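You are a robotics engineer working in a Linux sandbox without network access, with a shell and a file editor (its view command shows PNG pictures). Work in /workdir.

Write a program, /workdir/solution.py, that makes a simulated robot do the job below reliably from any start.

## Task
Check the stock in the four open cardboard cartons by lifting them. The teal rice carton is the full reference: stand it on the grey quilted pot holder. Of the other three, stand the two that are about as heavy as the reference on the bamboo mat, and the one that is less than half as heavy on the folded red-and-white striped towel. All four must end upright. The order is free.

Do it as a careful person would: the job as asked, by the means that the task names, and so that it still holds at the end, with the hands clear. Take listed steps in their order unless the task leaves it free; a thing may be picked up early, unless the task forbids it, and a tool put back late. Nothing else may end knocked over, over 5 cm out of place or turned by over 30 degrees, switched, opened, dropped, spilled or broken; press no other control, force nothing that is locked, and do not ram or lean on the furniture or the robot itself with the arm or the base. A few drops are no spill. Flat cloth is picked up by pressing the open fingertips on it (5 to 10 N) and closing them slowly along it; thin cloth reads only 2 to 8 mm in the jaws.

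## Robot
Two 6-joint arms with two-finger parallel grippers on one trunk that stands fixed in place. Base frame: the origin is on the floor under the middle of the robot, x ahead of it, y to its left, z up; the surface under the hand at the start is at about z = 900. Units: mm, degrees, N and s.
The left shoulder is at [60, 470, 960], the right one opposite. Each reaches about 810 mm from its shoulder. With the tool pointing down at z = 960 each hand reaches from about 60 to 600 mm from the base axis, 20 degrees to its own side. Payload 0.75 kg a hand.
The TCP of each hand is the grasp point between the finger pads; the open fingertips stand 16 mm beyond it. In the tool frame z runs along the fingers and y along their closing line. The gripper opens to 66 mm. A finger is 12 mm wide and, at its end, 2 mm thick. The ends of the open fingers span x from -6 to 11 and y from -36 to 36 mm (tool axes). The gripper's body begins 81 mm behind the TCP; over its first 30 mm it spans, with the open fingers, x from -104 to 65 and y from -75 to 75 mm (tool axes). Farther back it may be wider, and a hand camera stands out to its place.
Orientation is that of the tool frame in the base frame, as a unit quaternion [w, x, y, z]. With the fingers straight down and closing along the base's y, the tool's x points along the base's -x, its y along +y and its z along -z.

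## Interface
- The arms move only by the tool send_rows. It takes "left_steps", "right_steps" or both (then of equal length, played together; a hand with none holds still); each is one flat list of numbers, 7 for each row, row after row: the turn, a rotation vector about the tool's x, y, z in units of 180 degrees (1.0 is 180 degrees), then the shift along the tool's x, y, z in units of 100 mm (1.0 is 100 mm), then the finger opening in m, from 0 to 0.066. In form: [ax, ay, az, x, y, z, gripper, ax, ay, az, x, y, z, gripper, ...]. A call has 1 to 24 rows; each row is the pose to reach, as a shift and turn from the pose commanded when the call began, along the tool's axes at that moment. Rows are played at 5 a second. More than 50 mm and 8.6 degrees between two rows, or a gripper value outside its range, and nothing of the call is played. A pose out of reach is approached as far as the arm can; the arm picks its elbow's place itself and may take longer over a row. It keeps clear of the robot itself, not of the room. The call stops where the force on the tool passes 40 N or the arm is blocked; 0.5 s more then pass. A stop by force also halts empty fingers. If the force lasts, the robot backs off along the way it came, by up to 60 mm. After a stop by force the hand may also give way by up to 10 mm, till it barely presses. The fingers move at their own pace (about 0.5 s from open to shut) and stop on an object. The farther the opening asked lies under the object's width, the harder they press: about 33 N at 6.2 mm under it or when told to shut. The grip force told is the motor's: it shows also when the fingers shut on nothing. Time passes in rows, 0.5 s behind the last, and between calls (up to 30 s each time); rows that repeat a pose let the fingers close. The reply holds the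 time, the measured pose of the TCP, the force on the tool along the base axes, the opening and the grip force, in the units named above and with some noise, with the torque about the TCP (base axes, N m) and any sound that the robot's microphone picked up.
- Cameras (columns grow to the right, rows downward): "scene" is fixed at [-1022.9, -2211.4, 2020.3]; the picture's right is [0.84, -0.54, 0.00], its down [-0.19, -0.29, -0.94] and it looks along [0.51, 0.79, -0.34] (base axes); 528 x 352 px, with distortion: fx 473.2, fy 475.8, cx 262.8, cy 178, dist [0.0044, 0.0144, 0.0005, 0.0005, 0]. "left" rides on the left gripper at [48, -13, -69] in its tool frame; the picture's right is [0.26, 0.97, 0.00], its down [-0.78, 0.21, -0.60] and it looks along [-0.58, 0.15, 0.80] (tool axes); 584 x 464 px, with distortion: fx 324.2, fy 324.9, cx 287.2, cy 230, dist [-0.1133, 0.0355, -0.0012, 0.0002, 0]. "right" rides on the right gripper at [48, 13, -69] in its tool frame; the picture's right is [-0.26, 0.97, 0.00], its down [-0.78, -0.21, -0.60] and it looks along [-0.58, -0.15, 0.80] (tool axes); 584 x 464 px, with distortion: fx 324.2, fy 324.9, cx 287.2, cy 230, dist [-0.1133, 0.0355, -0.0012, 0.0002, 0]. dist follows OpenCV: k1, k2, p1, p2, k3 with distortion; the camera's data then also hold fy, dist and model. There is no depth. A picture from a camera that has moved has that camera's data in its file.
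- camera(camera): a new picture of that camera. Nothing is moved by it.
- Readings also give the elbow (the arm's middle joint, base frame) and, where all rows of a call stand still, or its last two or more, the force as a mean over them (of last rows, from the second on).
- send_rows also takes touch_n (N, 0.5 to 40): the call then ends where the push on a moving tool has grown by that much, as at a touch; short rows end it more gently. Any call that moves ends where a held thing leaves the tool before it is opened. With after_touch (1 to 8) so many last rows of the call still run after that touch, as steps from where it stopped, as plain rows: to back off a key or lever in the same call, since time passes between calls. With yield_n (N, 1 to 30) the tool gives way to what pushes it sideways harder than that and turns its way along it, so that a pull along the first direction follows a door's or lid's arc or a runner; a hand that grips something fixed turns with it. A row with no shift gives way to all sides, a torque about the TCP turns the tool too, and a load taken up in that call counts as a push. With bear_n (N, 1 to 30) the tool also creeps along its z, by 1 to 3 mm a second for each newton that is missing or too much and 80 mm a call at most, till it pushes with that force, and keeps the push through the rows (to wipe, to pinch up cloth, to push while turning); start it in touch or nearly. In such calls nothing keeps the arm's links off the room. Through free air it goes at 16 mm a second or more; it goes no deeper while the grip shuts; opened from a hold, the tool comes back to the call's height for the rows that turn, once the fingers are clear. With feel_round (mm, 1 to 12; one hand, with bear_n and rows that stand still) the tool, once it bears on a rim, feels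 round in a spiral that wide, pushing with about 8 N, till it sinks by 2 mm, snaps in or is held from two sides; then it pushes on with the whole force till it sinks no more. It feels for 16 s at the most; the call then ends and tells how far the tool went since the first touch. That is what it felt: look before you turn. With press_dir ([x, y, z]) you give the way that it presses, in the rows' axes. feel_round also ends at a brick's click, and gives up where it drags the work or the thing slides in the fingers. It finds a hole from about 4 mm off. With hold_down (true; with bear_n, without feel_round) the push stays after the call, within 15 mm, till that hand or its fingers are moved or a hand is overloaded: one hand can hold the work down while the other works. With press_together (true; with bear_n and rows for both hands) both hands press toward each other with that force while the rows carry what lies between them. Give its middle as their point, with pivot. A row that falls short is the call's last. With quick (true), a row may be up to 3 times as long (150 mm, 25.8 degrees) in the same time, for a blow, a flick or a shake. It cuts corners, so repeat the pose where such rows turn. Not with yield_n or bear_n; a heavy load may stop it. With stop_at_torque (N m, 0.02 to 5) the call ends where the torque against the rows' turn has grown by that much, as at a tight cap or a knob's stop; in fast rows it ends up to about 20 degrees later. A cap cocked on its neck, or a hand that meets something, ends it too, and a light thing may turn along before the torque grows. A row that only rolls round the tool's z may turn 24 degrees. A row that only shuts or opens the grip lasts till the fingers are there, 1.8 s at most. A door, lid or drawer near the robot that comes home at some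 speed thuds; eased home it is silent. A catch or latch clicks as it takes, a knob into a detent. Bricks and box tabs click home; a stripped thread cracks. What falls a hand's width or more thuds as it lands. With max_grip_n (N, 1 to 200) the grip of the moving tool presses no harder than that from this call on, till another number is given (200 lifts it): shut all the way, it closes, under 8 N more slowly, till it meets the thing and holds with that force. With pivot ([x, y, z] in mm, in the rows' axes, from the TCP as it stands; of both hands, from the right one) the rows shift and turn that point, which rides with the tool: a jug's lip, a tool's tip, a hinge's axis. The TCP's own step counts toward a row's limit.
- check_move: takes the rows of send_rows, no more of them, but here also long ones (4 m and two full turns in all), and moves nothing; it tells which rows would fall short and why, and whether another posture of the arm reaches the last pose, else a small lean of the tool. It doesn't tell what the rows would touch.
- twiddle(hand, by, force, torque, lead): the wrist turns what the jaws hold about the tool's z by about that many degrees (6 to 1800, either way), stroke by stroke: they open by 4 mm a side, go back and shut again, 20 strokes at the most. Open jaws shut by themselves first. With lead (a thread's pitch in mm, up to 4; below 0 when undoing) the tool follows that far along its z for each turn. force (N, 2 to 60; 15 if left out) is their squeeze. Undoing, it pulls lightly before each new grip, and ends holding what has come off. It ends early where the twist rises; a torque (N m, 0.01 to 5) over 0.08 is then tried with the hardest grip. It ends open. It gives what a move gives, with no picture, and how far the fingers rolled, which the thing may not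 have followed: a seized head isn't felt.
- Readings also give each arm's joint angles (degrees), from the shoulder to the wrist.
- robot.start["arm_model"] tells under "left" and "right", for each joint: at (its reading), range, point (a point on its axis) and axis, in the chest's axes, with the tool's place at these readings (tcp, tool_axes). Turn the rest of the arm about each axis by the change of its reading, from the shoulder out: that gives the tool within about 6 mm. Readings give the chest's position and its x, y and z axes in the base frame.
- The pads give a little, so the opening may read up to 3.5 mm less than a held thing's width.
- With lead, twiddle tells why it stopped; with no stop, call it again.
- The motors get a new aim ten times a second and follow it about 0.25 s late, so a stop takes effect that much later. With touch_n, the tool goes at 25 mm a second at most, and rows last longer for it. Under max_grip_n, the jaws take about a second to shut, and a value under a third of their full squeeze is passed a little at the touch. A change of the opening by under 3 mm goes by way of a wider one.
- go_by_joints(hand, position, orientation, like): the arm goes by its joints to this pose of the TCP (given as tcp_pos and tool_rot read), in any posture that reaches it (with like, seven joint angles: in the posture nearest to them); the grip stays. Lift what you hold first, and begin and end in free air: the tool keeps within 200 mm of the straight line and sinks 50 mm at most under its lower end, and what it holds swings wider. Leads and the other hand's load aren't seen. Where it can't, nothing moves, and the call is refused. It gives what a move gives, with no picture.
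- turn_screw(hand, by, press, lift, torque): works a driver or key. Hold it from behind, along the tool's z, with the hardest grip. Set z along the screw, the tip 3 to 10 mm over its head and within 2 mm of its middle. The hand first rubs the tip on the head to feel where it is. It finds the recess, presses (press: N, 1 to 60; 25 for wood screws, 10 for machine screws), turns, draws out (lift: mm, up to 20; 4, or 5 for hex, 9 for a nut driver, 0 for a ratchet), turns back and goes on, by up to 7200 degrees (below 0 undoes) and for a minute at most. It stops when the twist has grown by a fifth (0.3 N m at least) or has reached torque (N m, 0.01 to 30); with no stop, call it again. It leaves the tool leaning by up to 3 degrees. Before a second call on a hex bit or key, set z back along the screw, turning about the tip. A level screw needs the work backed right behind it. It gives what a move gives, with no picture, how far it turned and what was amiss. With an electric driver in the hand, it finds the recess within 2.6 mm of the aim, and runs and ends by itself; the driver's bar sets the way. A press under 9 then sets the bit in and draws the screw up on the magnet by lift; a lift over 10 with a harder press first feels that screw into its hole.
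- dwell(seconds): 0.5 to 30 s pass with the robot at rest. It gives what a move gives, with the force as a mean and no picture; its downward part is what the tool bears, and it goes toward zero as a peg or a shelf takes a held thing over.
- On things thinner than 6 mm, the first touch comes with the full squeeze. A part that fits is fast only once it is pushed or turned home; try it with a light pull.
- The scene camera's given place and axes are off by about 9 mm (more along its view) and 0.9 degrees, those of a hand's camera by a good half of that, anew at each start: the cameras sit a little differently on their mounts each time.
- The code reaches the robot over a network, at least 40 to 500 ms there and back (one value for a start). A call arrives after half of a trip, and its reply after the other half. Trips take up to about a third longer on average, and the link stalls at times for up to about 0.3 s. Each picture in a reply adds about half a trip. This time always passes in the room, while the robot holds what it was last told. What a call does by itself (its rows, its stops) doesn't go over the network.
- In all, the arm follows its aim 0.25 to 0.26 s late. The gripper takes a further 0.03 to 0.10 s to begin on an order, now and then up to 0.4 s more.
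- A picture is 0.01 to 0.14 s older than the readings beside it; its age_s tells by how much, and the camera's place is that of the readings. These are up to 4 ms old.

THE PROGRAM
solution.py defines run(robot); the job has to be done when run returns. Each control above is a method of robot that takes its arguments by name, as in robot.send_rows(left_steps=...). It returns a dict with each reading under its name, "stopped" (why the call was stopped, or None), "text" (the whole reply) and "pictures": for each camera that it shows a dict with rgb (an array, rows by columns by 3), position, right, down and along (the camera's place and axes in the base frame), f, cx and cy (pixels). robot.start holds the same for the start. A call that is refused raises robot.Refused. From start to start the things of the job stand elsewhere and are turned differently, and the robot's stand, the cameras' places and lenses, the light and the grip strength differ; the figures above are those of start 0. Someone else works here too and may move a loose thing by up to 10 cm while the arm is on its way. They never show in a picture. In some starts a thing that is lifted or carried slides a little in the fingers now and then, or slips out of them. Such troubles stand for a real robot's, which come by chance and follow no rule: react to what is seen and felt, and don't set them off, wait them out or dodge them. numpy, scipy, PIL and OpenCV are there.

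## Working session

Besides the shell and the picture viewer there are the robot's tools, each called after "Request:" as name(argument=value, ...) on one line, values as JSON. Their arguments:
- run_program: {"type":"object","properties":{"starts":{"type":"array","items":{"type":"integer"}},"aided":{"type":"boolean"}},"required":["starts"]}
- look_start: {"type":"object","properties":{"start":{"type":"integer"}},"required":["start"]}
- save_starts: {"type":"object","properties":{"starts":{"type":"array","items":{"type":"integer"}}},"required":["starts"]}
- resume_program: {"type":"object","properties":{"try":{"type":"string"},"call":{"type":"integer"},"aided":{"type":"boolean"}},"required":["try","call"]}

Start 0 reads:
clock: 0.0
left_tcp_pos: [260.7, 127.5, 1108.0]
left_tool_rot: [-0.003, 0.001, 1.0, 0.005]
left_contact_force: [1.1, -0.4, 1.0]
left_wrist_torque: [0.04, 0.0, 0.05]
left_grip_width: 66.1
left_finger_force: 0.1
left_joint angles: [59.6, 9.0, 0.0, 69.3, 0.0, 102.4, 59.5]
left_elbow: [113.9, 379.2, 1247.0]
right_tcp_pos: [269.6, -107.5, 1108.1]
right_tool_rot: [-0.002, 0.0, 1.0, -0.005]
right_contact_force: [0.0, 0.6, -0.1]
right_wrist_torque: [-0.03, 0.03, 0.01]
right_grip_width: 66.1
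right_finger_force: 0.1
right_joint angles: [60.0, 13.8, 0.0, 62.5, 0.0, 104.3, 59.9]
right_elbow: [124.9, -357.8, 1237.2]
chest position: [-0.1, 0.1, 959.9]
chest axes: [[1.0, -0.0002, 0.0], [0.0002, 1.0, 0.0], [0.0, 0.0, 1.0]]
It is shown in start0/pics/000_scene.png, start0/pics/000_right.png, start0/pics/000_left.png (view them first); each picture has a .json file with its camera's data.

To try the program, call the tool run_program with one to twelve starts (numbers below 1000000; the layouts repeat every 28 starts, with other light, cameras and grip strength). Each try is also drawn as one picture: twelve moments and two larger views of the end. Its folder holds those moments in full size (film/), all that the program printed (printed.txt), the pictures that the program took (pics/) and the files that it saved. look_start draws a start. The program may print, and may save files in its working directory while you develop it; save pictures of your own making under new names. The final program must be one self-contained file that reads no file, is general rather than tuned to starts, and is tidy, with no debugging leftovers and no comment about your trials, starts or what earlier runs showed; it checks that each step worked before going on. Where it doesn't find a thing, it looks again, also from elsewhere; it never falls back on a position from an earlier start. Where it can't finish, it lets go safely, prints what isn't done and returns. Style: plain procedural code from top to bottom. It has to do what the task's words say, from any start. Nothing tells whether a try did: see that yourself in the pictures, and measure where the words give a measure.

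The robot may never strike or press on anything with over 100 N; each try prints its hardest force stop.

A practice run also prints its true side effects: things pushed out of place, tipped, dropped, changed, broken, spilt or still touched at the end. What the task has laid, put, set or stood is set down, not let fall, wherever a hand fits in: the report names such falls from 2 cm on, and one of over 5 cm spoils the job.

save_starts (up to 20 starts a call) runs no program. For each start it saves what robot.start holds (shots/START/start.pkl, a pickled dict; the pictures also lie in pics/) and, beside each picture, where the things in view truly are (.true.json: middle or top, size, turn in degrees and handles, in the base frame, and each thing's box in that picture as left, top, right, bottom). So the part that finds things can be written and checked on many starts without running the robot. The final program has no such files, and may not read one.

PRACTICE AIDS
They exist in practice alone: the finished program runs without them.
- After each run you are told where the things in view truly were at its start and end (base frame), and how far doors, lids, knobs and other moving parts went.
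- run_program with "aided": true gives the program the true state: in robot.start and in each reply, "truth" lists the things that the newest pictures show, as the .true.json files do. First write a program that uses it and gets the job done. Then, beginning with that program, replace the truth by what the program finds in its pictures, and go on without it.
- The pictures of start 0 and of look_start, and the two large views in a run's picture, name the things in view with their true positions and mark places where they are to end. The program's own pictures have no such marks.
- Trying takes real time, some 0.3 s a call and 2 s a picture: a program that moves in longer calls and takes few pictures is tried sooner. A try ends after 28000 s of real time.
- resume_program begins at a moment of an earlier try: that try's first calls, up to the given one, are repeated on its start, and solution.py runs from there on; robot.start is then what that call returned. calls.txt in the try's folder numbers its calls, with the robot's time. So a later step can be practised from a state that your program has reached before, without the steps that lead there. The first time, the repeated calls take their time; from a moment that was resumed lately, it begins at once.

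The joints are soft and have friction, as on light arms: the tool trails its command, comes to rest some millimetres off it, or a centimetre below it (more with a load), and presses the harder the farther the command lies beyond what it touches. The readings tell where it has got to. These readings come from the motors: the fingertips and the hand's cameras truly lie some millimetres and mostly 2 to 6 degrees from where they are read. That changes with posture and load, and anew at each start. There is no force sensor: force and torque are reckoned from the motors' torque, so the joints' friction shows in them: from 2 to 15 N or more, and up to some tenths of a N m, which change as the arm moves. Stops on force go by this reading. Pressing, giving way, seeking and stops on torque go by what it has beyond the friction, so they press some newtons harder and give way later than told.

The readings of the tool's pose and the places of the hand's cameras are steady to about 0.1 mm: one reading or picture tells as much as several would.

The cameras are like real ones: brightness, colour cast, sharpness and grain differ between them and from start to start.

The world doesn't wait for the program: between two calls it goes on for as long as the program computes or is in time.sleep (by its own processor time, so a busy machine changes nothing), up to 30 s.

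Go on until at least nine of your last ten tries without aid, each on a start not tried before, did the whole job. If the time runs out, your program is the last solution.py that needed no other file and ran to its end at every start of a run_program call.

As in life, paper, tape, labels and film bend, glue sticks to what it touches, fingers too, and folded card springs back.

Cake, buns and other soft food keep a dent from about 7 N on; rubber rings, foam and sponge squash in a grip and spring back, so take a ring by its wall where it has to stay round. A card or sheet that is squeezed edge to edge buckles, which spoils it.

```bash
cd /workdir; ls -laR . | head -50; cat start0/pics/*.json; nproc; python3 -V
```

```text
.:
total 16
drwxr-xr-x  4 agent agent 4096 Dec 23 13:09 .
drwxr-xr-x 22 root  root  4096 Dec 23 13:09 ..
drwxr-xr-x  2 agent agent 4096 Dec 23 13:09 pics
drwxr-xr-x  3 agent agent 4096 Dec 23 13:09 start0

./pics:
total 8
drwxr-xr-x 2 agent agent 4096 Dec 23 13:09 .
drwxr-xr-x 4 agent agent 4096 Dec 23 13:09 ..

./start0:
total 12
drwxr-xr-x 3 agent agent 4096 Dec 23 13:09 .
drwxr-xr-x 4 agent agent 4096 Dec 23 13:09 ..
drwxr-xr-x 2 agent agent 4096 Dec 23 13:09 pics

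./start0/pics:
total 1048
drwxr-xr-x 2 agent agent   4096 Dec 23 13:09 .
drwxr-xr-x 3 agent agent   4096 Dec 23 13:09 ..
-rw-r--r-- 1 agent agent    275 Jan  1  1970 000_left.json
-rw-r--r-- 1 agent agent 347323 Jan  1  1970 000_left.png
-rw-r--r-- 1 agent agent    275 Jan  1  1970 000_right.json
-rw-r--r-- 1 agent agent 401621 Jan  1  1970 000_right.png
-rw-r--r-- 1 agent agent    276 Jan  1  1970 000_scene.json
-rw-r--r-- 1 agent agent 297462 Jan  1  1970 000_scene.png
{"position": [212.4, 113.6, 1177.9], "right": [-0.2539, 0.9671, 0.0142], "down": [0.7797, 0.1959, 0.5947], "along": [0.5724, 0.1621, -0.8038], "f": 324.2, "cx": 287.2, "cy": 230.0, "fy": 324.9, "dist": [-0.1133, 0.0355, -0.0012, 0.0002, 0], "model": "radial", "age_s": 0.026}{"position": [221.8, -94.4, 1177.0], "right": [0.2557, 0.9667, -0.009], "down": [0.7788, -0.2006, 0.5943], "along": [0.5727, -0.159, -0.8042], "f": 324.2, "cx": 287.2, "cy": 230.0, "fy": 324.9, "dist": [-0.1133, 0.0355, -0.0012, 0.0002, 0], "model": "radial", "age_s": 0.038}{"position": [-1022.9, -2211.4, 2020.3], "right": [0.8386, -0.5448, 0.0], "down": [-0.187, -0.2879, -0.9392], "along": [0.5116, 0.7876, -0.3434], "f": 473.2, "cx": 262.8, "cy": 178.0, "fy": 475.8, "dist": [0.0044, 0.0144, 0.0005, 0.0005, 0], "model": "radial", "age_s": 0.024}2
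Python 3.13.15
```

View /workdir/start0/pics/000_scene.png

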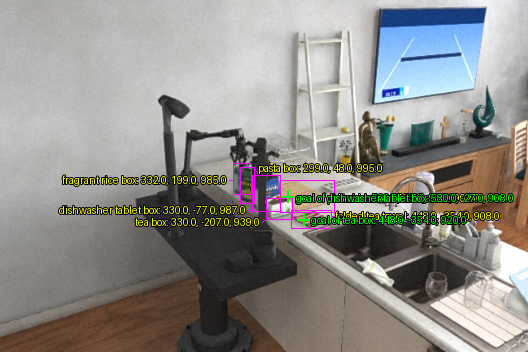

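View /workdir/start0/pics/000_left.png

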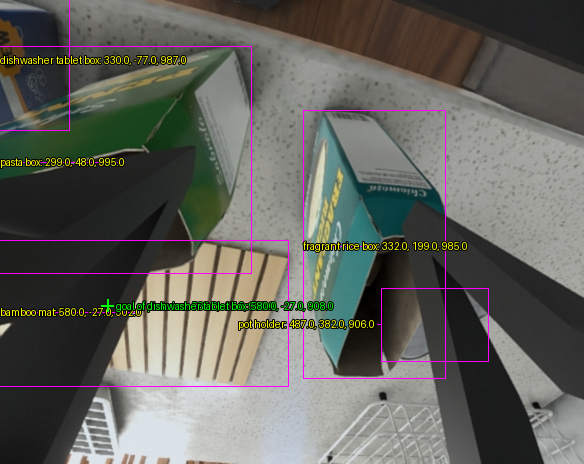

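View /workdir/start0/pics/000_right.png

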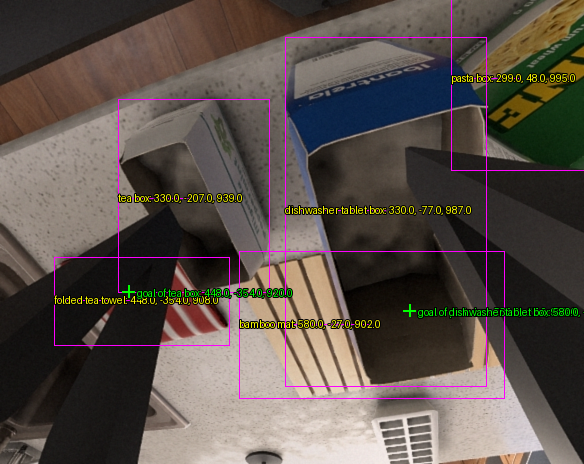

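Request:
save_starts(starts=[0,1,2,3,4,5,6,7,8,9,10,11,12,13,14,15,16,17,18,19])

```text
shots/0: start.pkl, pics/000_scene.true.json, pics/000_right.true.json, pics/000_left.true.json
shots/1: start.pkl, pics/000_scene.true.json, pics/000_right.true.json, pics/000_left.true.json
shots/2: start.pkl, pics/000_scene.true.json, pics/000_right.true.json, pics/000_left.true.json
shots/3: start.pkl, pics/000_scene.true.json, pics/000_right.true.json, pics/000_left.true.json
shots/4: start.pkl, pics/000_scene.true.json, pics/000_right.true.json, pics/000_left.true.json
shots/5: start.pkl, pics/000_scene.true.json, pics/000_right.true.json, pics/000_left.true.json
shots/6: start.pkl, pics/000_scene.true.json, pics/000_right.true.json, pics/000_left.true.json
shots/7: start.pkl, pics/000_scene.true.json, pics/000_right.true.json, pics/000_left.true.json
shots/8: start.pkl, pics/000_scene.true.json, pics/000_right.true.json, pics/000_left.true.json
start 9: the simulator could not run this start; take another
shots/10: start.pkl, pics/000_scene.true.json, pics/000_right.true.json, pics/000_left.true.json
shots/11: start.pkl, pics/000_scene.true.json, pics/000_right.true.json, pics/000_left.true.json
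shots/12: start.pkl, pics/000_scene.true.json, pics/000_right.true.json, pics/000_left.true.json
shots/13: start.pkl, pics/000_scene.true.json, pics/000_right.true.json, pics/000_left.true.json
shots/14: start.pkl, pics/000_scene.true.json, pics/000_right.true.json, pics/000_left.true.json
shots/15: start.pkl, pics/000_scene.true.json, pics/000_right.true.json, pics/000_left.true.json
shots/16: start.pkl, pics/000_scene.true.json, pics/000_right.true.json, pics/000_left.true.json
shots/17: start.pkl, pics/000_scene.true.json, pics/000_right.true.json, pics/000_left.true.json
shots/18: start.pkl, pics/000_scene.true.json, pics/000_right.true.json, pics/000_left.true.json
shots/19: start.pkl, pics/000_scene.true.json, pics/000_right.true.json, pics/000_left.true.json
```

```bash
cd /workdir; ls shots/0 shots/0/pics; cat shots/0/pics/*.true.json; python3 -c "
import pickle
d=pickle.load(open('shots/0/start.pkl','rb'))
for k,v in d.items():
    if k!='pictures': print(k,':',v)
for k,v in d['pictures'].items():
    print(k,{a:(b if a!='rgb' else b.shape) for a,b in v.items()})
"; pip list 2>/dev/null; free -g; which gcc g++
```

```text
shots/0:
pics
start.pkl

shots/0/pics:
000_left.json
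000_left.png
000_left.true.json
000_right.json
000_right.png
000_right.true.json
000_scene.json
000_scene.png
000_scene.true.json
{"time_s": 0.0, "things": [{"name": "fragrant rice box", "centre": [332.0, 199.0, 985.0], "size": [115.0, 48.0, 170.0], "yaw": 8.0, "tilt": 0, "foot_top_z": [900.0, 1070.0], "box": [303, 110, 445, 378]}, {"name": "pot holder", "centre": [487.0, 382.0, 906.0], "size": [182.0, 201.0, 12.0], "yaw": -20.0, "tilt": 0, "foot_top_z": [900.0, 912.0], "box": [381, 288, 488, 361]}, {"name": "tea box", "centre": [330.0, -207.0, 939.0], "size": [140.0, 66.0, 78.0], "yaw": 0.0, "tilt": 0, "foot_top_z": [900.0, 978.0]}, {"name": "folded tea towel", "centre": [448.0, -354.0, 908.0], "size": [158.0, 164.0, 17.0], "yaw": -87.0, "tilt": 0, "foot_top_z": [899.0, 917.0]}, {"name": "pasta box", "centre": [299.0, 48.0, 995.0], "size": [122.0, 56.0, 190.0], "yaw": -64.0, "tilt": 0, "foot_top_z": [900.0, 1090.0], "box": [-16, 46, 251, 273]}, {"name": "bamboo mat", "centre": [580.0, -27.0, 902.0], "size": [420.0, 280.0, 5.0], "yaw": -90.0, "tilt": 0, "foot_top_z": [900.0, 905.0], "box": [-16, 240, 288, 386]}, {"name": "dishwasher tablet box", "centre": [330.0, -77.0, 987.0], "size": [150.0, 72.0, 175.0], "yaw": 0.0, "tilt": 0, "foot_top_z": [900.0, 1075.0], "box": [-15, -9, 69, 130]}]}{"time_s": 0.0, "things": [{"name": "fragrant rice box", "centre": [332.0, 199.0, 985.0], "size": [115.0, 48.0, 170.0], "yaw": 8.0, "tilt": 0, "foot_top_z": [900.0, 1070.0]}, {"name": "pot holder", "centre": [487.0, 382.0, 906.0], "size": [182.0, 201.0, 12.0], "yaw": -20.0, "tilt": 0, "foot_top_z": [900.0, 912.0]}, {"name": "tea box", "centre": [330.0, -207.0, 939.0], "size": [140.0, 66.0, 78.0], "yaw": 0.0, "tilt": 0, "foot_top_z": [900.0, 978.0], "box": [118, 99, 269, 292]}, {"name": "folded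 tea towel", "centre": [448.0, -354.0, 908.0], "size": [158.0, 164.0, 17.0], "yaw": -87.0, "tilt": 0, "foot_top_z": [899.0, 917.0], "box": [54, 257, 229, 345]}, {"name": "pasta box", "centre": [299.0, 48.0, 995.0], "size": [122.0, 56.0, 190.0], "yaw": -64.0, "tilt": 0, "foot_top_z": [900.0, 1090.0], "box": [451, -13, 591, 170]}, {"name": "bamboo mat", "centre": [580.0, -27.0, 902.0], "size": [420.0, 280.0, 5.0], "yaw": -90.0, "tilt": 0, "foot_top_z": [900.0, 905.0], "box": [239, 251, 504, 398]}, {"name": "dishwasher tablet box", "centre": [330.0, -77.0, 987.0], "size": [150.0, 72.0, 175.0], "yaw": 0.0, "tilt": 0, "foot_top_z": [900.0, 1075.0], "box": [285, 37, 486, 386]}]}{"time_s": 0.0, "things": [{"name": "fragrant rice box", "centre": [332.0, 199.0, 985.0], "size": [115.0, 48.0, 170.0], "yaw": 8.0, "tilt": 0, "foot_top_z": [900.0, 1070.0], "box": [233, 163, 251, 194]}, {"name": "pot holder", "centre": [487.0, 382.0, 906.0], "size": [182.0, 201.0, 12.0], "yaw": -20.0, "tilt": 0, "foot_top_z": [900.0, 912.0]}, {"name": "tea box", "centre": [330.0, -207.0, 939.0], "size": [140.0, 66.0, 78.0], "yaw": 0.0, "tilt": 0, "foot_top_z": [900.0, 978.0], "box": [266, 198, 292, 219]}, {"name": "folded tea towel", "centre": [448.0, -354.0, 908.0], "size": [158.0, 164.0, 17.0], "yaw": -87.0, "tilt": 0, "foot_top_z": [899.0, 917.0], "box": [291, 210, 331, 228]}, {"name": "pasta box", "centre": [299.0, 48.0, 995.0], "size": [122.0, 56.0, 190.0], "yaw": -64.0, "tilt": 0, "foot_top_z": [900.0, 1090.0], "box": [240, 167, 254, 203]}, {"name": "bamboo mat", "centre": [580.0, -27.0, 902.0], "size": [420.0, 280.0, 5.0], "yaw": -90.0, "tilt": 0, "foot_top_z": [900.0, 905.0], "box": [280, 180, 334, 212]}, {"name": "dishwasher tablet box", "centre": [330.0, -77.0, 987.0], "size": [150.0, 72.0, 175.0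], "yaw": 0.0, "tilt": 0, "foot_top_z": [900.0, 1075.0], "box": [252, 175, 280, 211]}]}stopped : None
text : clock: 0.0
left_tcp_pos: [260.7, 127.5, 1108.0]
left_tool_rot: [-0.003, 0.001, 1.0, 0.005]
left_contact_force: [1.1, -0.4, 1.0]
left_wrist_torque: [0.04, 0.0, 0.05]
left_grip_width: 66.1
left_finger_force: 0.1
left_joint angles: [59.6, 9.0, 0.0, 69.3, 0.0, 102.4, 59.5]
left_elbow: [113.9, 379.2, 1247.0]
right_tcp_pos: [269.6, -107.5, 1108.1]
right_tool_rot: [-0.002, 0.0, 1.0, -0.005]
right_contact_force: [0.0, 0.6, -0.1]
right_wrist_torque: [-0.03, 0.03, 0.01]
right_grip_width: 66.1
right_finger_force: 0.1
right_joint angles: [60.0, 13.8, 0.0, 62.5, 0.0, 104.3, 59.9]
right_elbow: [124.9, -357.8, 1237.2]
chest position: [-0.1, 0.1, 959.9]
chest axes: [[1.0, -0.0002, 0.0], [0.0002, 1.0, 0.0], [0.0, 0.0, 1.0]]
clock : 0.0
left_tcp_pos : [260.7, 127.5, 1108.0]
left_tool_rot : [-0.003, 0.001, 1.0, 0.005]
left_contact_force : [1.1, -0.4, 1.0]
left_wrist_torque : [0.04, 0.0, 0.05]
left_grip_width : 66.1
left_finger_force : 0.1
left_joint angles : [59.6, 9.0, 0.0, 69.3, 0.0, 102.4, 59.5]
left_elbow : [113.9, 379.2, 1247.0]
right_tcp_pos : [269.6, -107.5, 1108.1]
right_tool_rot : [-0.002, 0.0, 1.0, -0.005]
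right_contact_force : [0.0, 0.6, -0.1]
right_wrist_torque : [-0.03, 0.03, 0.01]
right_grip_width : 66.1
right_finger_force : 0.1
right_joint angles : [60.0, 13.8, 0.0, 62.5, 0.0, 104.3, 59.9]
right_elbow : [124.9, -357.8, 1237.2]
chest position : [-0.1, 0.1, 959.9]
chest axes : [[1.0, -0.0002, 0.0], [0.0002, 1.0, 0.0], [0.0, 0.0, 1.0]]
arm_model : {'left': {'at': [59.62, 9.0, 0.0, 69.3, 0.01, 102.43, 59.5], 'range': [[-175.0, 175.0], [-104.0, 70.0], [0.0, 0.0], [2.0, 178.0], [-175.0, 175.0], [-105.0, 126.0], [-175.0, 175.0]], 'point': [[60.0, 470.0, -48.0], [60.0, 470.0, 0.0], [60.0, 470.0, 0.0], [113.5, 378.8, 287.0], [212.5, 209.8, 327.5], [262.0, 125.3, 347.8], [261.4, 126.5, 243.1]], 'axis': [[0.0, 0.0, -1.0], [0.8627, 0.5057, 0.0], [0.0, 0.0, 0.0], [0.8627, 0.5057, 0.0], [-0.4952, 0.8448, -0.2027], [0.8627, 0.5057, -0.0001], [0.0065, -0.011, 0.9999]], 'slides': [False, False, False, False, False, False, False], 'tcp': [260.8, 127.5, 148.1], 'tool_axes': [[-1.0, 0.0013, 0.0058], [0.0014, 0.9999, 0.011], [-0.0057, 0.011, -0.9999]]}, 'right': {'at': [59.98, 13.82, 0.0, 62.53, 0.0, 104.3, 59.88], 'range': [[-175.0, 175.0], [-104.0, 70.0], [0.0, 0.0], [2.0, 178.0], [-175.0, 175.0], [-105.0, 126.0], [-175.0, 175.0]], 'point': [[60.0, -470.0, -48.1], [60.0, -470.0, 0.0], [60.0, -470.0, 0.0], [124.8, -357.9, 277.1], [222.0, -189.6, 324.3], [270.6, -105.4, 347.8], [270.0, -106.5, 243.1]], 'axis': [[0.0, 0.0, 1.0], [-0.8659, 0.5003, 0.0], [0.0, 0.0, 0.0], [-0.8659, 0.5003, 0.0], [0.4862, 0.8414, 0.2359], [-0.8659, 0.5003, 0.0], [-0.0057, -0.01, -0.9999]], 'slides': [False, False, False, False, False, False, False], 'tcp': [269.6, -107.4, 148.1], 'tool_axes': [[-1.0, -0.001, 0.0049], [-0.001, 1.0, -0.01], [-0.0049, -0.01, -0.9999]]}}
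scene {'position': array([-1022.9, -2211.4,  2020.3]), 'right': array([ 0.8386, -0.5448,  0.    ]), 'down': array([-0.187 , -0.2879, -0.9392]), 'along': array([ 0.5116,  0.7876, -0.3434]), 'f': 473.2, 'cx': 262.8, 'cy': 178.0, 'fy': 475.8, 'dist': array([0.0044, 0.0144, 0.0005, 0.0005, 0.    ]), 'model': 'radial', 'age_s': 0.024, 'rgb': (352, 528, 3)}
right {'position': array([ 221.8,  -94.4, 1177. ]), 'right': array([ 0.2557,  0.9667, -0.009 ]), 'down': array([ 0.7788, -0.2006,  0.5943]), 'along': array([ 0.5727, -0.159 , -0.8042]), 'f': 324.2, 'cx': 287.2, 'cy': 230.0, 'fy': 324.9, 'dist': array([-0.1133,  0.0355, -0.0012,  0.0002,  0.    ]), 'model': 'radial', 'age_s': 0.038, 'rgb': (464, 584, 3)}
left {'position': array([ 212.4,  113.6, 1177.9]), 'right': array([-0.2539,  0.9671,  0.0142]), 'down': array([0.7797, 0.1959, 0.5947]), 'along': array([ 0.5724,  0.1621, -0.8038]), 'f': 324.2, 'cx': 287.2, 'cy': 230.0, 'fy': 324.9, 'dist': array([-0.1133,  0.0355, -0.0012,  0.0002,  0.    ]), 'model': 'radial', 'age_s': 0.026, 'rgb': (464, 584, 3)}
               total        used        free      shared  buff/cache   available
Mem:               3           0           3           0           0           3
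Swap:              0           0           0which: no gcc in (/usr/local/sbin:/usr/local/bin:/usr/sbin:/usr/bin:/sbin:/bin)
which: no g++ in (/usr/local/sbin:/usr/local/bin:/usr/sbin:/usr/bin:/sbin:/bin)
```

Request:
save_starts(starts=[20,21,22,23,24,25,26,27,28,29,30,31,32,33,34,35,36,37,38,39])

```text
shots/20: start.pkl, pics/000_scene.true.json, pics/000_right.true.json, pics/000_left.true.json
shots/21: start.pkl, pics/000_scene.true.json, pics/000_right.true.json, pics/000_left.true.json
shots/22: start.pkl, pics/000_scene.true.json, pics/000_right.true.json, pics/000_left.true.json
shots/23: start.pkl, pics/000_scene.true.json, pics/000_right.true.json, pics/000_left.true.json
shots/24: start.pkl, pics/000_scene.true.json, pics/000_right.true.json, pics/000_left.true.json
shots/25: start.pkl, pics/000_scene.true.json, pics/000_right.true.json, pics/000_left.true.json
shots/26: start.pkl, pics/000_scene.true.json, pics/000_right.true.json, pics/000_left.true.json
shots/27: start.pkl, pics/000_scene.true.json, pics/000_right.true.json, pics/000_left.true.json
shots/28: start.pkl, pics/000_scene.true.json, pics/000_right.true.json, pics/000_left.true.json
shots/29: start.pkl, pics/000_scene.true.json, pics/000_right.true.json, pics/000_left.true.json
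shots/30: start.pkl, pics/000_scene.true.json, pics/000_right.true.json, pics/000_left.true.json
shots/31: start.pkl, pics/000_scene.true.json, pics/000_right.true.json, pics/000_left.true.json
start 32: the simulator could not run this start; take another
shots/33: start.pkl, pics/000_scene.true.json, pics/000_right.true.json, pics/000_left.true.json
shots/34: start.pkl, pics/000_scene.true.json, pics/000_right.true.json, pics/000_left.true.json
shots/35: start.pkl, pics/000_scene.true.json, pics/000_right.true.json, pics/000_left.true.json
shots/36: start.pkl, pics/000_scene.true.json, pics/000_right.true.json, pics/000_left.true.json
start 37: the simulator could not run this start; take another
shots/38: start.pkl, pics/000_scene.true.json, pics/000_right.true.json, pics/000_left.true.json
shots/39: start.pkl, pics/000_scene.true.json, pics/000_right.true.json, pics/000_left.true.json
```

```bash
cd /workdir; cat > summ.py <<'E'
import pickle,json,glob,os
for s in sorted(int(x) for x in os.listdir('shots')):
    if not os.path.exists(f'shots/{s}/start.pkl'): continue
    d=pickle.load(open(f'shots/{s}/start.pkl','rb'))
    t=json.load(open(f'shots/{s}/pics/000_scene.true.json'))['things']
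    p=d['pictures']
    print(s,d['left_tcp_pos'],d['right_tcp_pos'],d['chest position'],p['scene']['position'],p['scene']['rgb'].shape,p['scene']['f'],p['left']['rgb'].shape,p['left']['f'])
    for x in t: print('     ',x['name'].ljust(24),x['centre'],x['size'],x['yaw'],x['foot_top_z'])
E
python3 summ.py
```

```text
0 [260.7, 127.5, 1108.0] [269.6, -107.5, 1108.1] [-0.1, 0.1, 959.9] [-1022.9 -2211.4  2020.3] (352, 528, 3) 473.2 (464, 584, 3) 324.2
      fragrant rice box        [332.0, 199.0, 985.0] [115.0, 48.0, 170.0] 8.0 [900.0, 1070.0]
      pot holder               [487.0, 382.0, 906.0] [182.0, 201.0, 12.0] -20.0 [900.0, 912.0]
      tea box                  [330.0, -207.0, 939.0] [140.0, 66.0, 78.0] 0.0 [900.0, 978.0]
      folded tea towel         [448.0, -354.0, 908.0] [158.0, 164.0, 17.0] -87.0 [899.0, 917.0]
      pasta box                [299.0, 48.0, 995.0] [122.0, 56.0, 190.0] -64.0 [900.0, 1090.0]
      bamboo mat               [580.0, -27.0, 902.0] [420.0, 280.0, 5.0] -90.0 [900.0, 905.0]
      dishwasher tablet box    [330.0, -77.0, 987.0] [150.0, 72.0, 175.0] 0.0 [900.0, 1075.0]
1 [271.2, 103.9, 1108.2] [298.8, -191.5, 1108.4] [-0.0, -0.0, 960.0] [1171.6 -370.9 1450.4] (352, 528, 3) 404.6 (464, 584, 3) 324.2
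      fragrant rice box        [330.0, 130.0, 985.0] [115.0, 48.0, 170.0] 0.0 [900.0, 1070.0]
      pot holder               [532.0, 307.0, 906.0] [182.0, 201.0, 12.0] 131.0 [900.0, 912.0]
      tea box                  [330.0, -230.0, 939.0] [140.0, 66.0, 78.0] 0.0 [900.0, 978.0]
      folded tea towel         [313.0, -383.0, 908.0] [158.0, 164.0, 17.0] -176.0 [899.0, 917.0]
      pasta box                [303.0, 37.0, 995.0] [122.0, 56.0, 190.0] -14.0 [900.0, 1090.0]
      bamboo mat               [580.0, -50.0, 902.0] [420.0, 280.0, 5.0] -90.0 [900.0, 905.0]
      dishwasher tablet box    [313.0, -105.0, 987.0] [150.0, 72.0, 175.0] 152.0 [900.0, 1075.0]
2 [273.2, 98.6, 1108.0] [314.0, -164.8, 1108.3] [0.2, -0.1, 960.0] [1422.6 -753.  1605.6] (352, 528, 3) 473.2 (464, 584, 3) 324.2
      fragrant rice box        [380.0, 142.0, 985.0] [115.0, 48.0, 170.0] 0.0 [900.0, 1070.0]
      pot holder               [435.0, 418.0, 906.0] [182.0, 201.0, 12.0] -58.0 [900.0, 912.0]
      tea box                  [380.0, -218.0, 939.0] [140.0, 66.0, 78.0] 0.0 [900.0, 978.0]
      folded tea towel         [526.0, -374.0, 908.0] [158.0, 164.0, 17.0] -116.0 [899.0, 917.0]
      pasta box                [365.0, 46.0, 995.0] [122.0, 56.0, 190.0] -12.0 [900.0, 1090.0]
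      bamboo mat               [630.0, -38.0, 902.0] [420.0, 280.0, 5.0] -90.0 [900.0, 905.0]
      dishwasher tablet box    [391.0, -104.0, 987.0] [150.0, 72.0, 175.0] 162.0 [900.0, 1075.0]
3 [286.2, 50.2, 1107.0] [285.3, -210.5, 1136.1] [0.1, 0.1, 960.0] [1399.   173.5 1354. ] (352, 528, 3) 403.8 (464, 584, 3) 324.2
      fragrant rice box        [397.0, 49.0, 985.0] [115.0, 48.0, 170.0] -2.0 [900.0, 1070.0]
      pot holder               [493.0, 274.0, 906.0] [182.0, 201.0, 12.0] 146.0 [900.0, 912.0]
      tea box                  [387.0, -326.0, 939.0] [140.0, 66.0, 78.0] 180.0 [900.0, 978.0]
      folded tea towel         [601.0, -430.0, 908.0] [158.0, 164.0, 17.0] 115.0 [899.0, 917.0]
      pasta box                [381.0, -56.0, 995.0] [122.0, 56.0, 190.0] 98.0 [900.0, 1090.0]
      bamboo mat               [662.0, -100.0, 902.0] [420.0, 280.0, 5.0] -90.0 [900.0, 905.0]
      dishwasher tablet box    [327.0, -180.0, 987.0] [150.0, 72.0, 175.0] -178.0 [900.0, 1075.0]
4 [302.0, 185.5, 1142.2] [278.7, -80.3, 1107.1] [-0.1, 0.1, 959.9] [-186.1  539.7 2150.9] (352, 528, 3) 473.2 (464, 584, 3) 324.2
      fragrant rice box        [330.0, 211.0, 985.0] [115.0, 48.0, 170.0] 0.0 [900.0, 1070.0]
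      pot holder               [506.0, 397.0, 906.0] [182.0, 201.0, 12.0] -34.0 [900.0, 912.0]
      tea box                  [301.0, -137.0, 939.0] [140.0, 66.0, 78.0] -150.0 [900.0, 978.0]
      folded tea towel         [416.0, -348.0, 908.0] [158.0, 164.0, 17.0] -62.0 [899.0, 917.0]
      pasta box                [310.0, 83.0, 995.0] [122.0, 56.0, 190.0] 160.0 [900.0, 1090.0]
      bamboo mat               [580.0, 31.0, 902.0] [420.0, 280.0, 5.0] -90.0 [900.0, 905.0]
      dishwasher tablet box    [351.0, -15.0, 987.0] [150.0, 72.0, 175.0] 0.0 [900.0, 1075.0]
5 [280.1, 77.6, 1107.9] [314.4, -163.8, 1108.5] [0.0, 0.1, 960.0] [1021.3 -787.  1382.9] (352, 528, 3) 398.1 (464, 584, 3) 324.2
      fragrant rice box        [348.0, 122.0, 985.0] [115.0, 48.0, 170.0] 170.0 [900.0, 1070.0]
      pot holder               [351.0, 438.0, 906.0] [182.0, 201.0, 12.0] 170.0 [900.0, 912.0]
      tea box                  [340.0, -174.0, 939.0] [140.0, 66.0, 78.0] 177.0 [900.0, 978.0]
      folded tea towel         [474.0, -455.0, 908.0] [158.0, 164.0, 17.0] -178.0 [899.0, 917.0]
      pasta box                [337.0, 31.0, 995.0] [122.0, 56.0, 190.0] -173.0 [900.0, 1090.0]
      bamboo mat               [580.0, -21.0, 902.0] [420.0, 280.0, 5.0] -90.0 [900.0, 905.0]
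      dishwasher tablet box    [330.0, -71.0, 987.0] [150.0, 72.0, 175.0] 0.0 [900.0, 1075.0]
6 [352.6, 690.0, 1096.3] [263.4, -121.2, 1108.7] [0.1, -0.0, 960.0] [ 219.7  227.2 2102.1] (352, 528, 3) 369.3 (464, 584, 3) 324.2
      fragrant rice box        [466.0, 165.0, 985.0] [115.0, 48.0, 170.0] -176.0 [900.0, 1070.0]
      pot holder               [555.0, 352.0, 906.0] [182.0, 201.0, 12.0] 65.0 [900.0, 912.0]
      tea box                  [441.0, -250.0, 939.0] [140.0, 66.0, 78.0] -156.0 [900.0, 978.0]
      folded tea towel         [530.0, -428.0, 908.0] [158.0, 164.0, 17.0] -90.0 [899.0, 917.0]
      pasta box                [420.0, 15.0, 995.0] [122.0, 56.0, 190.0] -174.0 [900.0, 1090.0]
      bamboo mat               [680.0, -87.0, 902.0] [420.0, 280.0, 5.0] -90.0 [900.0, 905.0]
      dishwasher tablet box    [444.0, -116.0, 987.0] [150.0, 72.0, 175.0] -174.0 [900.0, 1075.0]
7 [279.8, 78.3, 1107.7] [292.3, -200.6, 1108.4] [0.0, 0.2, 960.0] [1360.1 -206.4 1341.8] (352, 528, 3) 448.4 (464, 584, 3) 324.2
      fragrant rice box        [397.0, 101.0, 985.0] [115.0, 48.0, 170.0] 130.0 [900.0, 1070.0]
      pot holder               [486.0, 336.0, 906.0] [182.0, 201.0, 12.0] -143.0 [900.0, 912.0]
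      tea box                  [401.0, -235.0, 939.0] [140.0, 66.0, 78.0] -1.0 [900.0, 978.0]
      folded tea towel         [367.0, -416.0, 908.0] [158.0, 164.0, 17.0] -174.0 [899.0, 917.0]
      pasta box                [380.0, -16.0, 995.0] [122.0, 56.0, 190.0] 0.0 [900.0, 1090.0]
      bamboo mat               [630.0, -86.0, 902.0] [420.0, 280.0, 5.0] -90.0 [900.0, 905.0]
      dishwasher tablet box    [347.0, -107.0, 987.0] [150.0, 72.0, 175.0] 12.0 [900.0, 1075.0]
8 [308.3, 175.3, 1143.3] [278.8, -81.0, 1108.0] [0.1, -0.2, 959.9] [1313.6 -351.5 1264.2] (352, 528, 3) 453.5 (464, 584, 3) 324.2
      fragrant rice box        [380.0, 227.0, 985.0] [115.0, 48.0, 170.0] 0.0 [900.0, 1070.0]
      pot holder               [489.0, 491.0, 906.0] [182.0, 201.0, 12.0] 42.0 [900.0, 912.0]
      tea box                  [391.0, -136.0, 939.0] [140.0, 66.0, 78.0] -171.0 [900.0, 978.0]
      folded tea towel         [442.0, -308.0, 908.0] [158.0, 164.0, 17.0] -8.0 [899.0, 917.0]
      pasta box                [409.0, 106.0, 995.0] [122.0, 56.0, 190.0] 10.0 [900.0, 1090.0]
      bamboo mat               [630.0, 47.0, 902.0] [420.0, 280.0, 5.0] -90.0 [900.0, 905.0]
      dishwasher tablet box    [394.0, 1.0, 987.0] [150.0, 72.0, 175.0] 172.0 [900.0, 1075.0]
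10 [276.3, 222.2, 1138.9] [300.1, -470.1, 1158.4] [-0.0, 0.1, 959.8] [ 727.7 -743.9 1656.4] (352, 528, 3) 336.9 (464, 584, 3) 324.2
      fragrant rice box        [404.0, 251.0, 985.0] [115.0, 48.0, 170.0] -2.0 [900.0, 1070.0]
      pot holder               [431.0, 492.0, 906.0] [182.0, 201.0, 12.0] -175.0 [900.0, 912.0]
      tea box                  [411.0, -80.0, 939.0] [140.0, 66.0, 78.0] 0.0 [900.0, 978.0]
      folded tea towel         [514.0, -255.0, 908.0] [158.0, 164.0, 17.0] -126.0 [899.0, 917.0]
      pasta box                [382.0, 155.0, 995.0] [122.0, 56.0, 190.0] -14.0 [900.0, 1090.0]
      bamboo mat               [684.0, 136.0, 902.0] [420.0, 280.0, 5.0] 92.0 [900.0, 905.0]
      dishwasher tablet box    [392.0, 36.0, 987.0] [150.0, 72.0, 175.0] 21.0 [900.0, 1075.0]Traceback (most recent call last):
  File "/workdir/summ.py", line 8, in <module>
    for x in t: print('     ',x['name'].ljust(24),x['centre'],x['size'],x['yaw'],x['foot_top_z'])
                                                              ~^^^^^^^^
KeyError: 'size'
```

```bash
cd /workdir; cat > summ.py <<'E'
import pickle,json,glob,os
for s in sorted(int(x) for x in os.listdir('shots')):
    if s<11 or not os.path.exists(f'shots/{s}/start.pkl'): continue
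    d=pickle.load(open(f'shots/{s}/start.pkl','rb'))
    t=json.load(open(f'shots/{s}/pics/000_scene.true.json'))['things']
    p=d['pictures']
    r=lambda v:[int(a) for a in v]
    print(s,r(d['left_tcp_pos']),r(d['right_tcp_pos']),r(p['scene']['position']),p['scene']['f'],p['left']['f'], set((x['name'][:3],x['foot_top_z'][0]) for x in t if 'size' in x and x['foot_top_z'][0] not in(899,900)))
    print('   ',' '.join(f"{x['name'][:4]}({int(x['centre'][0])},{int(x['centre'][1])},{int(x['yaw'])})" if 'size' in x else str(x) for x in t))
E
python3 summ.py
cat > mont.py <<'E'
import sys,cv2,numpy as np
def mont(ims,cols,out,scale=1):
    ims=[cv2.imread(i) if isinstance(i,str) else i for i in ims]
    h=max(i.shape[0] for i in ims);w=max(i.shape[1] for i in ims)
    rows=(len(ims)+cols-1)//cols
    M=np.zeros((rows*h,cols*w,3),np.uint8)
    for k,i in enumerate(ims): M[k//cols*h:k//cols*h+i.shape[0],k%cols*w:k%cols*w+i.shape[1]]=i
    if scale!=1: M=cv2.resize(M,None,fx=scale,fy=scale,interpolation=cv2.INTER_AREA)
    cv2.imwrite(out,M)
if __name__=='__main__':
    mont(sys.argv[4:],int(sys.argv[2]),sys.argv[1],float(sys.argv[3]))
E
mkdir -p v; python3 mont.py v/a.png 3 1 shots/{1,2,3,4,5,6,7,8,10,11,12,13}/pics/000_scene.png
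```

```text
11 [280, 76, 1107] [333, -252, 1108] [1317, -361, 1434] 409.7 324.2 set()
    frag(322,49,171) pot (353,318,-169) tea (392,-280,0) fold(338,-430,103) past(338,-53,-177) bamb(656,-113,94) dish(363,-191,-178)
12 [264, 120, 1107] [255, -137, 1137] [1389, -257, 1285] 455.4 324.2 set()
    frag(380,176,0) pot (401,358,-6) tea (365,-257,3) fold(557,-391,-16) past(348,79,166) bamb(630,-4,-90) dish(365,-31,-8)
13 [264, 120, 1142] [267, -111, 1108] [1318, -490, 1384] 473.0 324.2 set()
    frag(380,182,0) pot (412,399,158) tea (380,-178,0) fold(456,-453,25) past(358,59,153) bamb(630,2,-90) dish(400,-68,-4)
14 [312, 167, 1110] [285, -55, 1106] [1264, -275, 1362] 458.1 324.2 set()
    frag(342,230,0) pot (477,392,65) tea (342,-130,0) fold(477,-300,-107) past(367,144,5) bamb(594,31,-90) dish(348,-6,-138)
15 [277, 85, 1129] [300, -187, 1108] [-120, -13, 1495] 198.0 324.2 set()
    frag(380,113,0) pot (526,337,-45) tea (380,-247,0) fold(434,-448,67) past(371,17,-164) bamb(630,-67,-90) dish(372,-106,158)
16 [266, 117, 1108] [265, -116, 1108] [1319, -95, 1476] 451.3 324.2 set()
    frag(330,160,0) pot (352,339,15) tea (290,-253,67) fold(343,-466,72) past(298,58,173) bamb(580,-20,-90) dish(339,-52,18)
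17 [264, 120, 1108] [266, -114, 1107] [-127, 3, 1485] 212.1 324.2 set()
    frag(330,154,0) pot (405,424,57) tea (330,-206,0) fold(402,-391,86) past(342,60,-151) bamb(580,-26,-90) dish(342,-97,-166)
18 [295, 195, 1111] [300, -470, 1158] [-113, 13, 1507] 240.1 324.2 set()
    frag(380,309,0) pot (390,532,-53) tea (394,-85,-58) fold(503,-332,149) past(346,208,-146) bamb(630,129,-90) dish(380,79,0)
19 [280, 77, 1107] [262, -122, 1108] [-109, -3, 1513] 226.0 324.2 set()
    frag(418,125,-139) pot (547,392,135) tea (372,-224,-5) fold(374,-394,17) past(380,29,0) bamb(630,-41,-90) dish(362,-97,-25)
20 [278, 83, 1131] [294, -197, 1141] [-124, -4, 1489] 197.4 324.2 set()
    frag(315,110,4) pot (353,332,-47) tea (332,-286,-169) fold(487,-476,180) past(294,-9,1) bamb(580,-67,-90) dish(341,-185,176)
21 [278, 81, 1107] [334, -251, 1108] [769, -954, 1342] 372.0 324.2 set()
    frag(401,84,-7) pot (560,283,101) tea (314,-308,175) fold(537,-444,-5) past(376,-17,30) bamb(630,-100,-90) dish(324,-150,168)
22 [269, 230, 1162] [300, -469, 1158] [1608, -523, 1363] 473.2 324.2 set()
    frag(330,338,0) pot (469,512,177) tea (346,-59,67) fold(428,-300,103) past(315,221,49) bamb(585,100,98) dish(330,108,0) {'name': 'diverter lever', 'centre': [530.0, -810.0, 1141.0], 'handles': [[528.0, -808.0, 1140.0]], 'moves': 'turns', 'axis': [-0.66, 0.75, 0.0], 'pivot': [535.0, -817.0, 1140.0], 'now': 0.0, 'shut_open': [0.0, 90.0]}
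23 [313, 166, 1108] [285, -54, 1107] [-124, 8, 1488] 253.9 324.2 set()
    frag(371,230,-150) pot (371,476,93) tea (405,-98,-178) fold(425,-364,93) past(413,104,-177) bamb(630,70,-90) dish(387,7,170)
24 [310, 170, 1108] [261, -125, 1108] [1193, -534, 1450] 413.5 324.2 set()
    frag(389,189,175) pot (385,388,130) tea (382,-155,-5) fold(508,-355,76) past(393,92,10) bamb(648,13,-89) dish(358,-25,16)
25 [284, 59, 1106] [293, -197, 1108] [1276, -267, 1423] 458.1 324.2 set()
    frag(330,125,0) pot (374,326,86) tea (330,-235,0) fold(462,-410,55) past(351,2,148) bamb(580,-55,-90) dish(312,-152,0)
26 [300, 470, 1157] [304, -288, 1176] [-112, -33, 1520] 198.2 324.2 set()
    frag(451,-34,-2) pot (568,219,-172) tea (382,-349,175) fold(406,-540,35) past(382,-122,-160) bamb(670,-200,-90) dish(403,-227,174)
27 [274, 93, 1107] [295, -195, 1109] [462, -935, 1445] 349.0 324.2 set()
    frag(372,125,-2) pot (447,319,-175) tea (360,-230,-35) fold(477,-415,112) past(342,20,0) bamb(592,-50,-90) dish(342,-100,0)
28 [261, 127, 1108] [258, -130, 1132] [58, -848, 1296] 473.2 324.2 set()
    frag(332,199,8) pot (487,382,-20) tea (330,-207,0) fold(448,-354,-87) past(299,48,-64) bamb(580,-27,-90) dish(330,-77,0)
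29 [283, 63, 1107] [312, -166, 1108] [1243, -157, 1430] 435.7 324.2 set()
    frag(330,130,0) pot (532,307,131) tea (330,-230,0) fold(313,-383,-176) past(303,37,-14) bamb(580,-50,-90) dish(313,-105,152)
30 [274, 94, 1108] [267, -113, 1107] [1007, -779, 1284] 417.2 324.2 set()
    frag(380,142,0) pot (435,418,-58) tea (380,-218,0) fold(526,-374,-116) past(365,46,-12) bamb(630,-38,-90) dish(391,-104,162)
31 [289, 31, 1105] [302, -183, 1138] [1790, -73, 1347] 473.2 324.2 set()
    frag(397,49,-2) pot (493,274,146) tea (387,-326,180) fold(601,-430,115) past(381,-56,98) bamb(662,-100,-90) dish(327,-180,-178)
33 [274, 94, 1107] [269, -105, 1107] [1395, -229, 1319] 415.1 324.2 set()
    frag(348,122,170) pot (351,438,170) tea (340,-174,177) fold(474,-455,-178) past(337,31,-174) bamb(580,-21,-90) dish(330,-71,0)
34 [352, 689, 1095] [301, -186, 1108] [377, 291, 2124] 313.9 324.2 set()
    frag(466,165,-176) pot (555,352,65) tea (441,-250,-156) fold(530,-428,-90) past(420,15,-174) bamb(680,-87,-90) dish(444,-116,-174)
35 [278, 81, 1128] [291, -202, 1108] [1340, 141, 1408] 442.6 324.2 set()
    frag(397,101,130) pot (486,336,-143) tea (401,-235,-1) fold(367,-416,-174) past(380,-16,0) bamb(630,-86,-90) dish(347,-107,12)
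36 [287, 206, 1109] [275, -91, 1107] [1299, -303, 1394] 450.5 324.2 set()
    frag(380,227,0) pot (489,491,42) tea (391,-136,-171) fold(442,-308,-8) past(409,106,10) bamb(630,47,-90) dish(394,1,172)
38 [338, 246, 1109] [281, -68, 1107] [816, -530, 1729] 305.0 324.2 set()
    frag(404,251,-2) pot (431,492,-175) tea (411,-80,0) fold(514,-255,-126) past(382,155,-14) bamb(684,136,92) dish(392,36,21)
39 [283, 65, 1107] [297, -191, 1145] [-202, -761, 1324] 453.5 324.2 set()
    frag(322,49,171) pot (353,318,-169) tea (392,-280,0) fold(338,-430,103) past(338,-53,-177) bamb(656,-113,94) dish(363,-191,-178)
```

View /workdir/v/a.png

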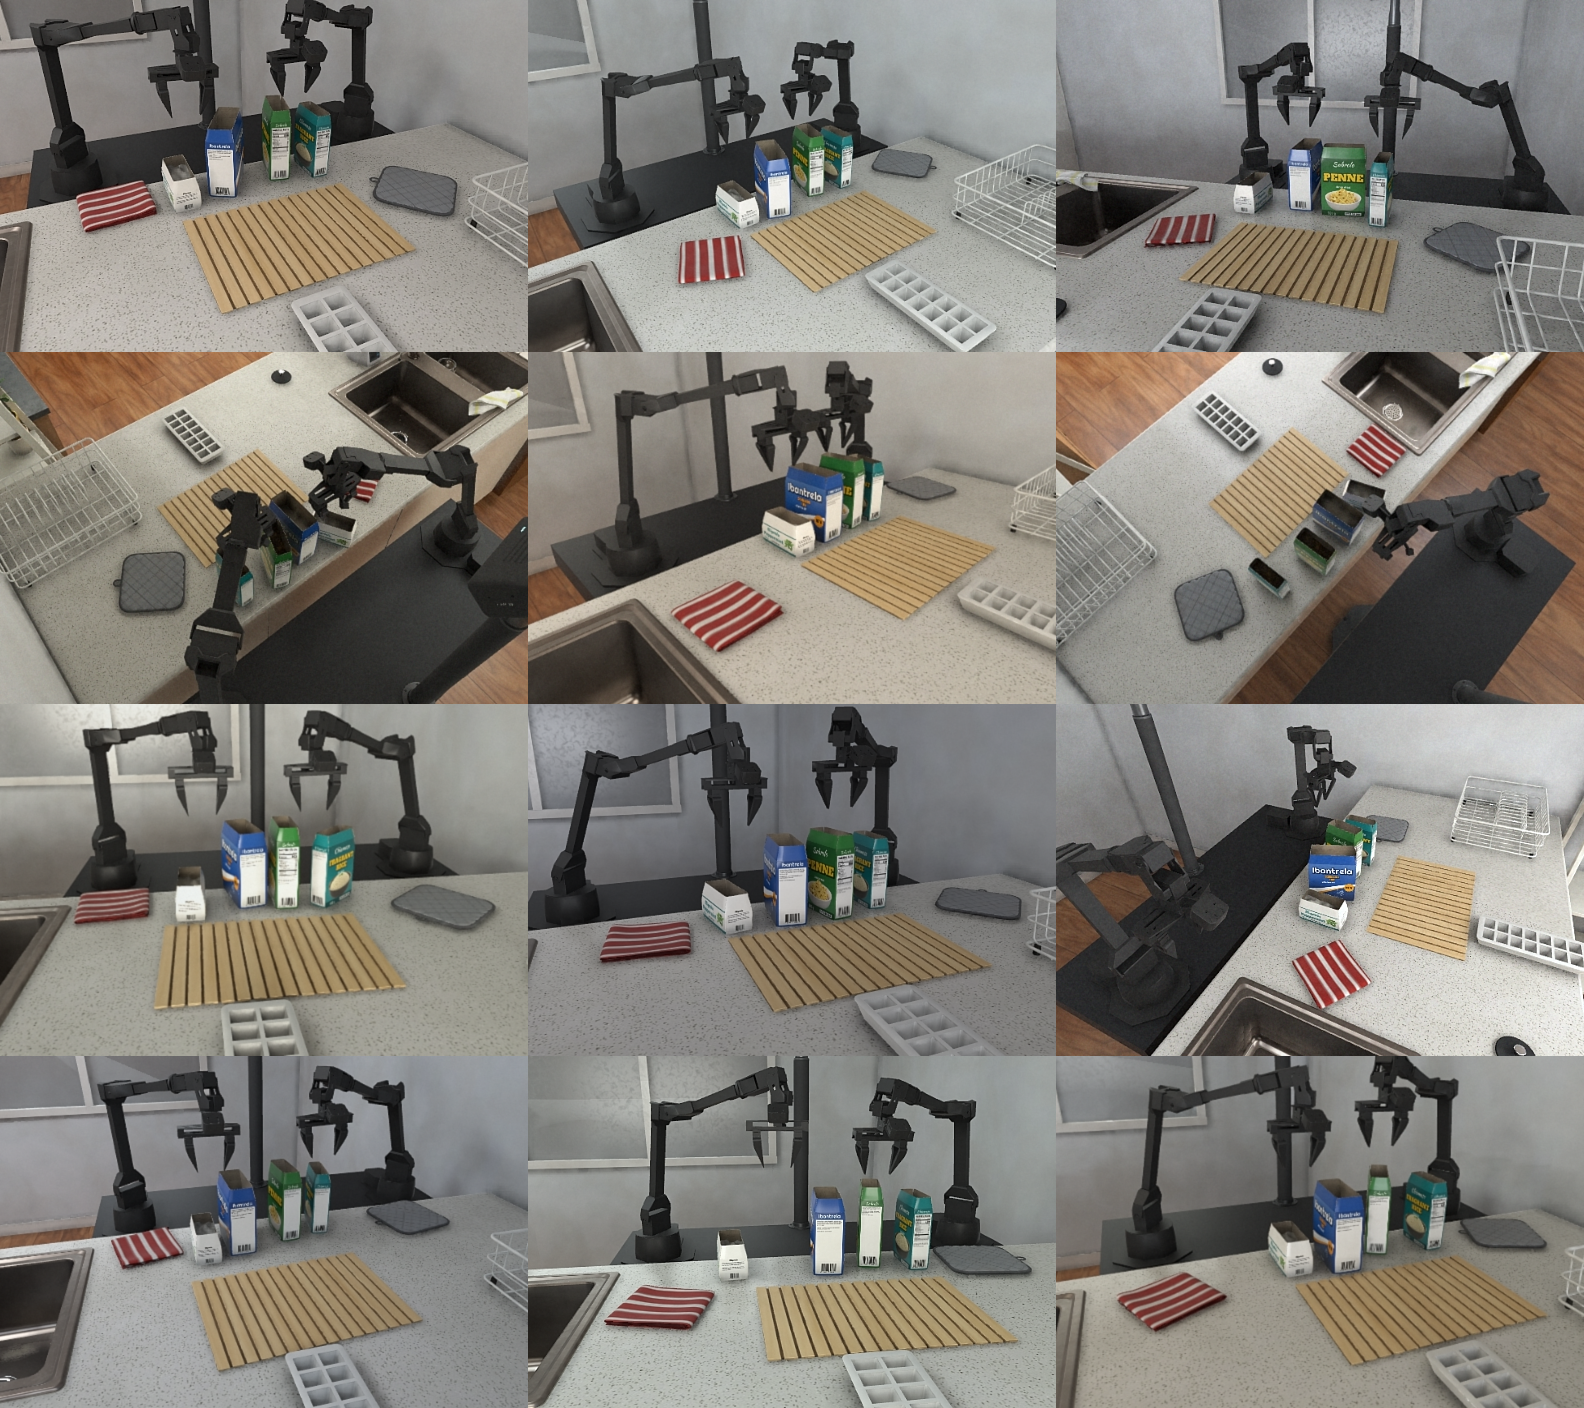

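```bash
cd /workdir; python3 mont.py v/a.png 3 1 shots/{1,3,7,12}/pics/000_{left,right}.png shots/15/pics/000_scene.png; python3 -c "
import cv2
from mont import mont
ims=[]
for s,(x,y) in {7:(160,90),12:(170,90),3:(160,110),5:(210,80)}.items():
    i=cv2.imread(f'shots/{s}/pics/000_scene.png')[y:y+140,x:x+240]
    ims.append(cv2.resize(i,None,fx=4,fy=4,interpolation=cv2.INTER_CUBIC))
mont(ims,2,'v/b.png')"
```

```text
(no output)
```

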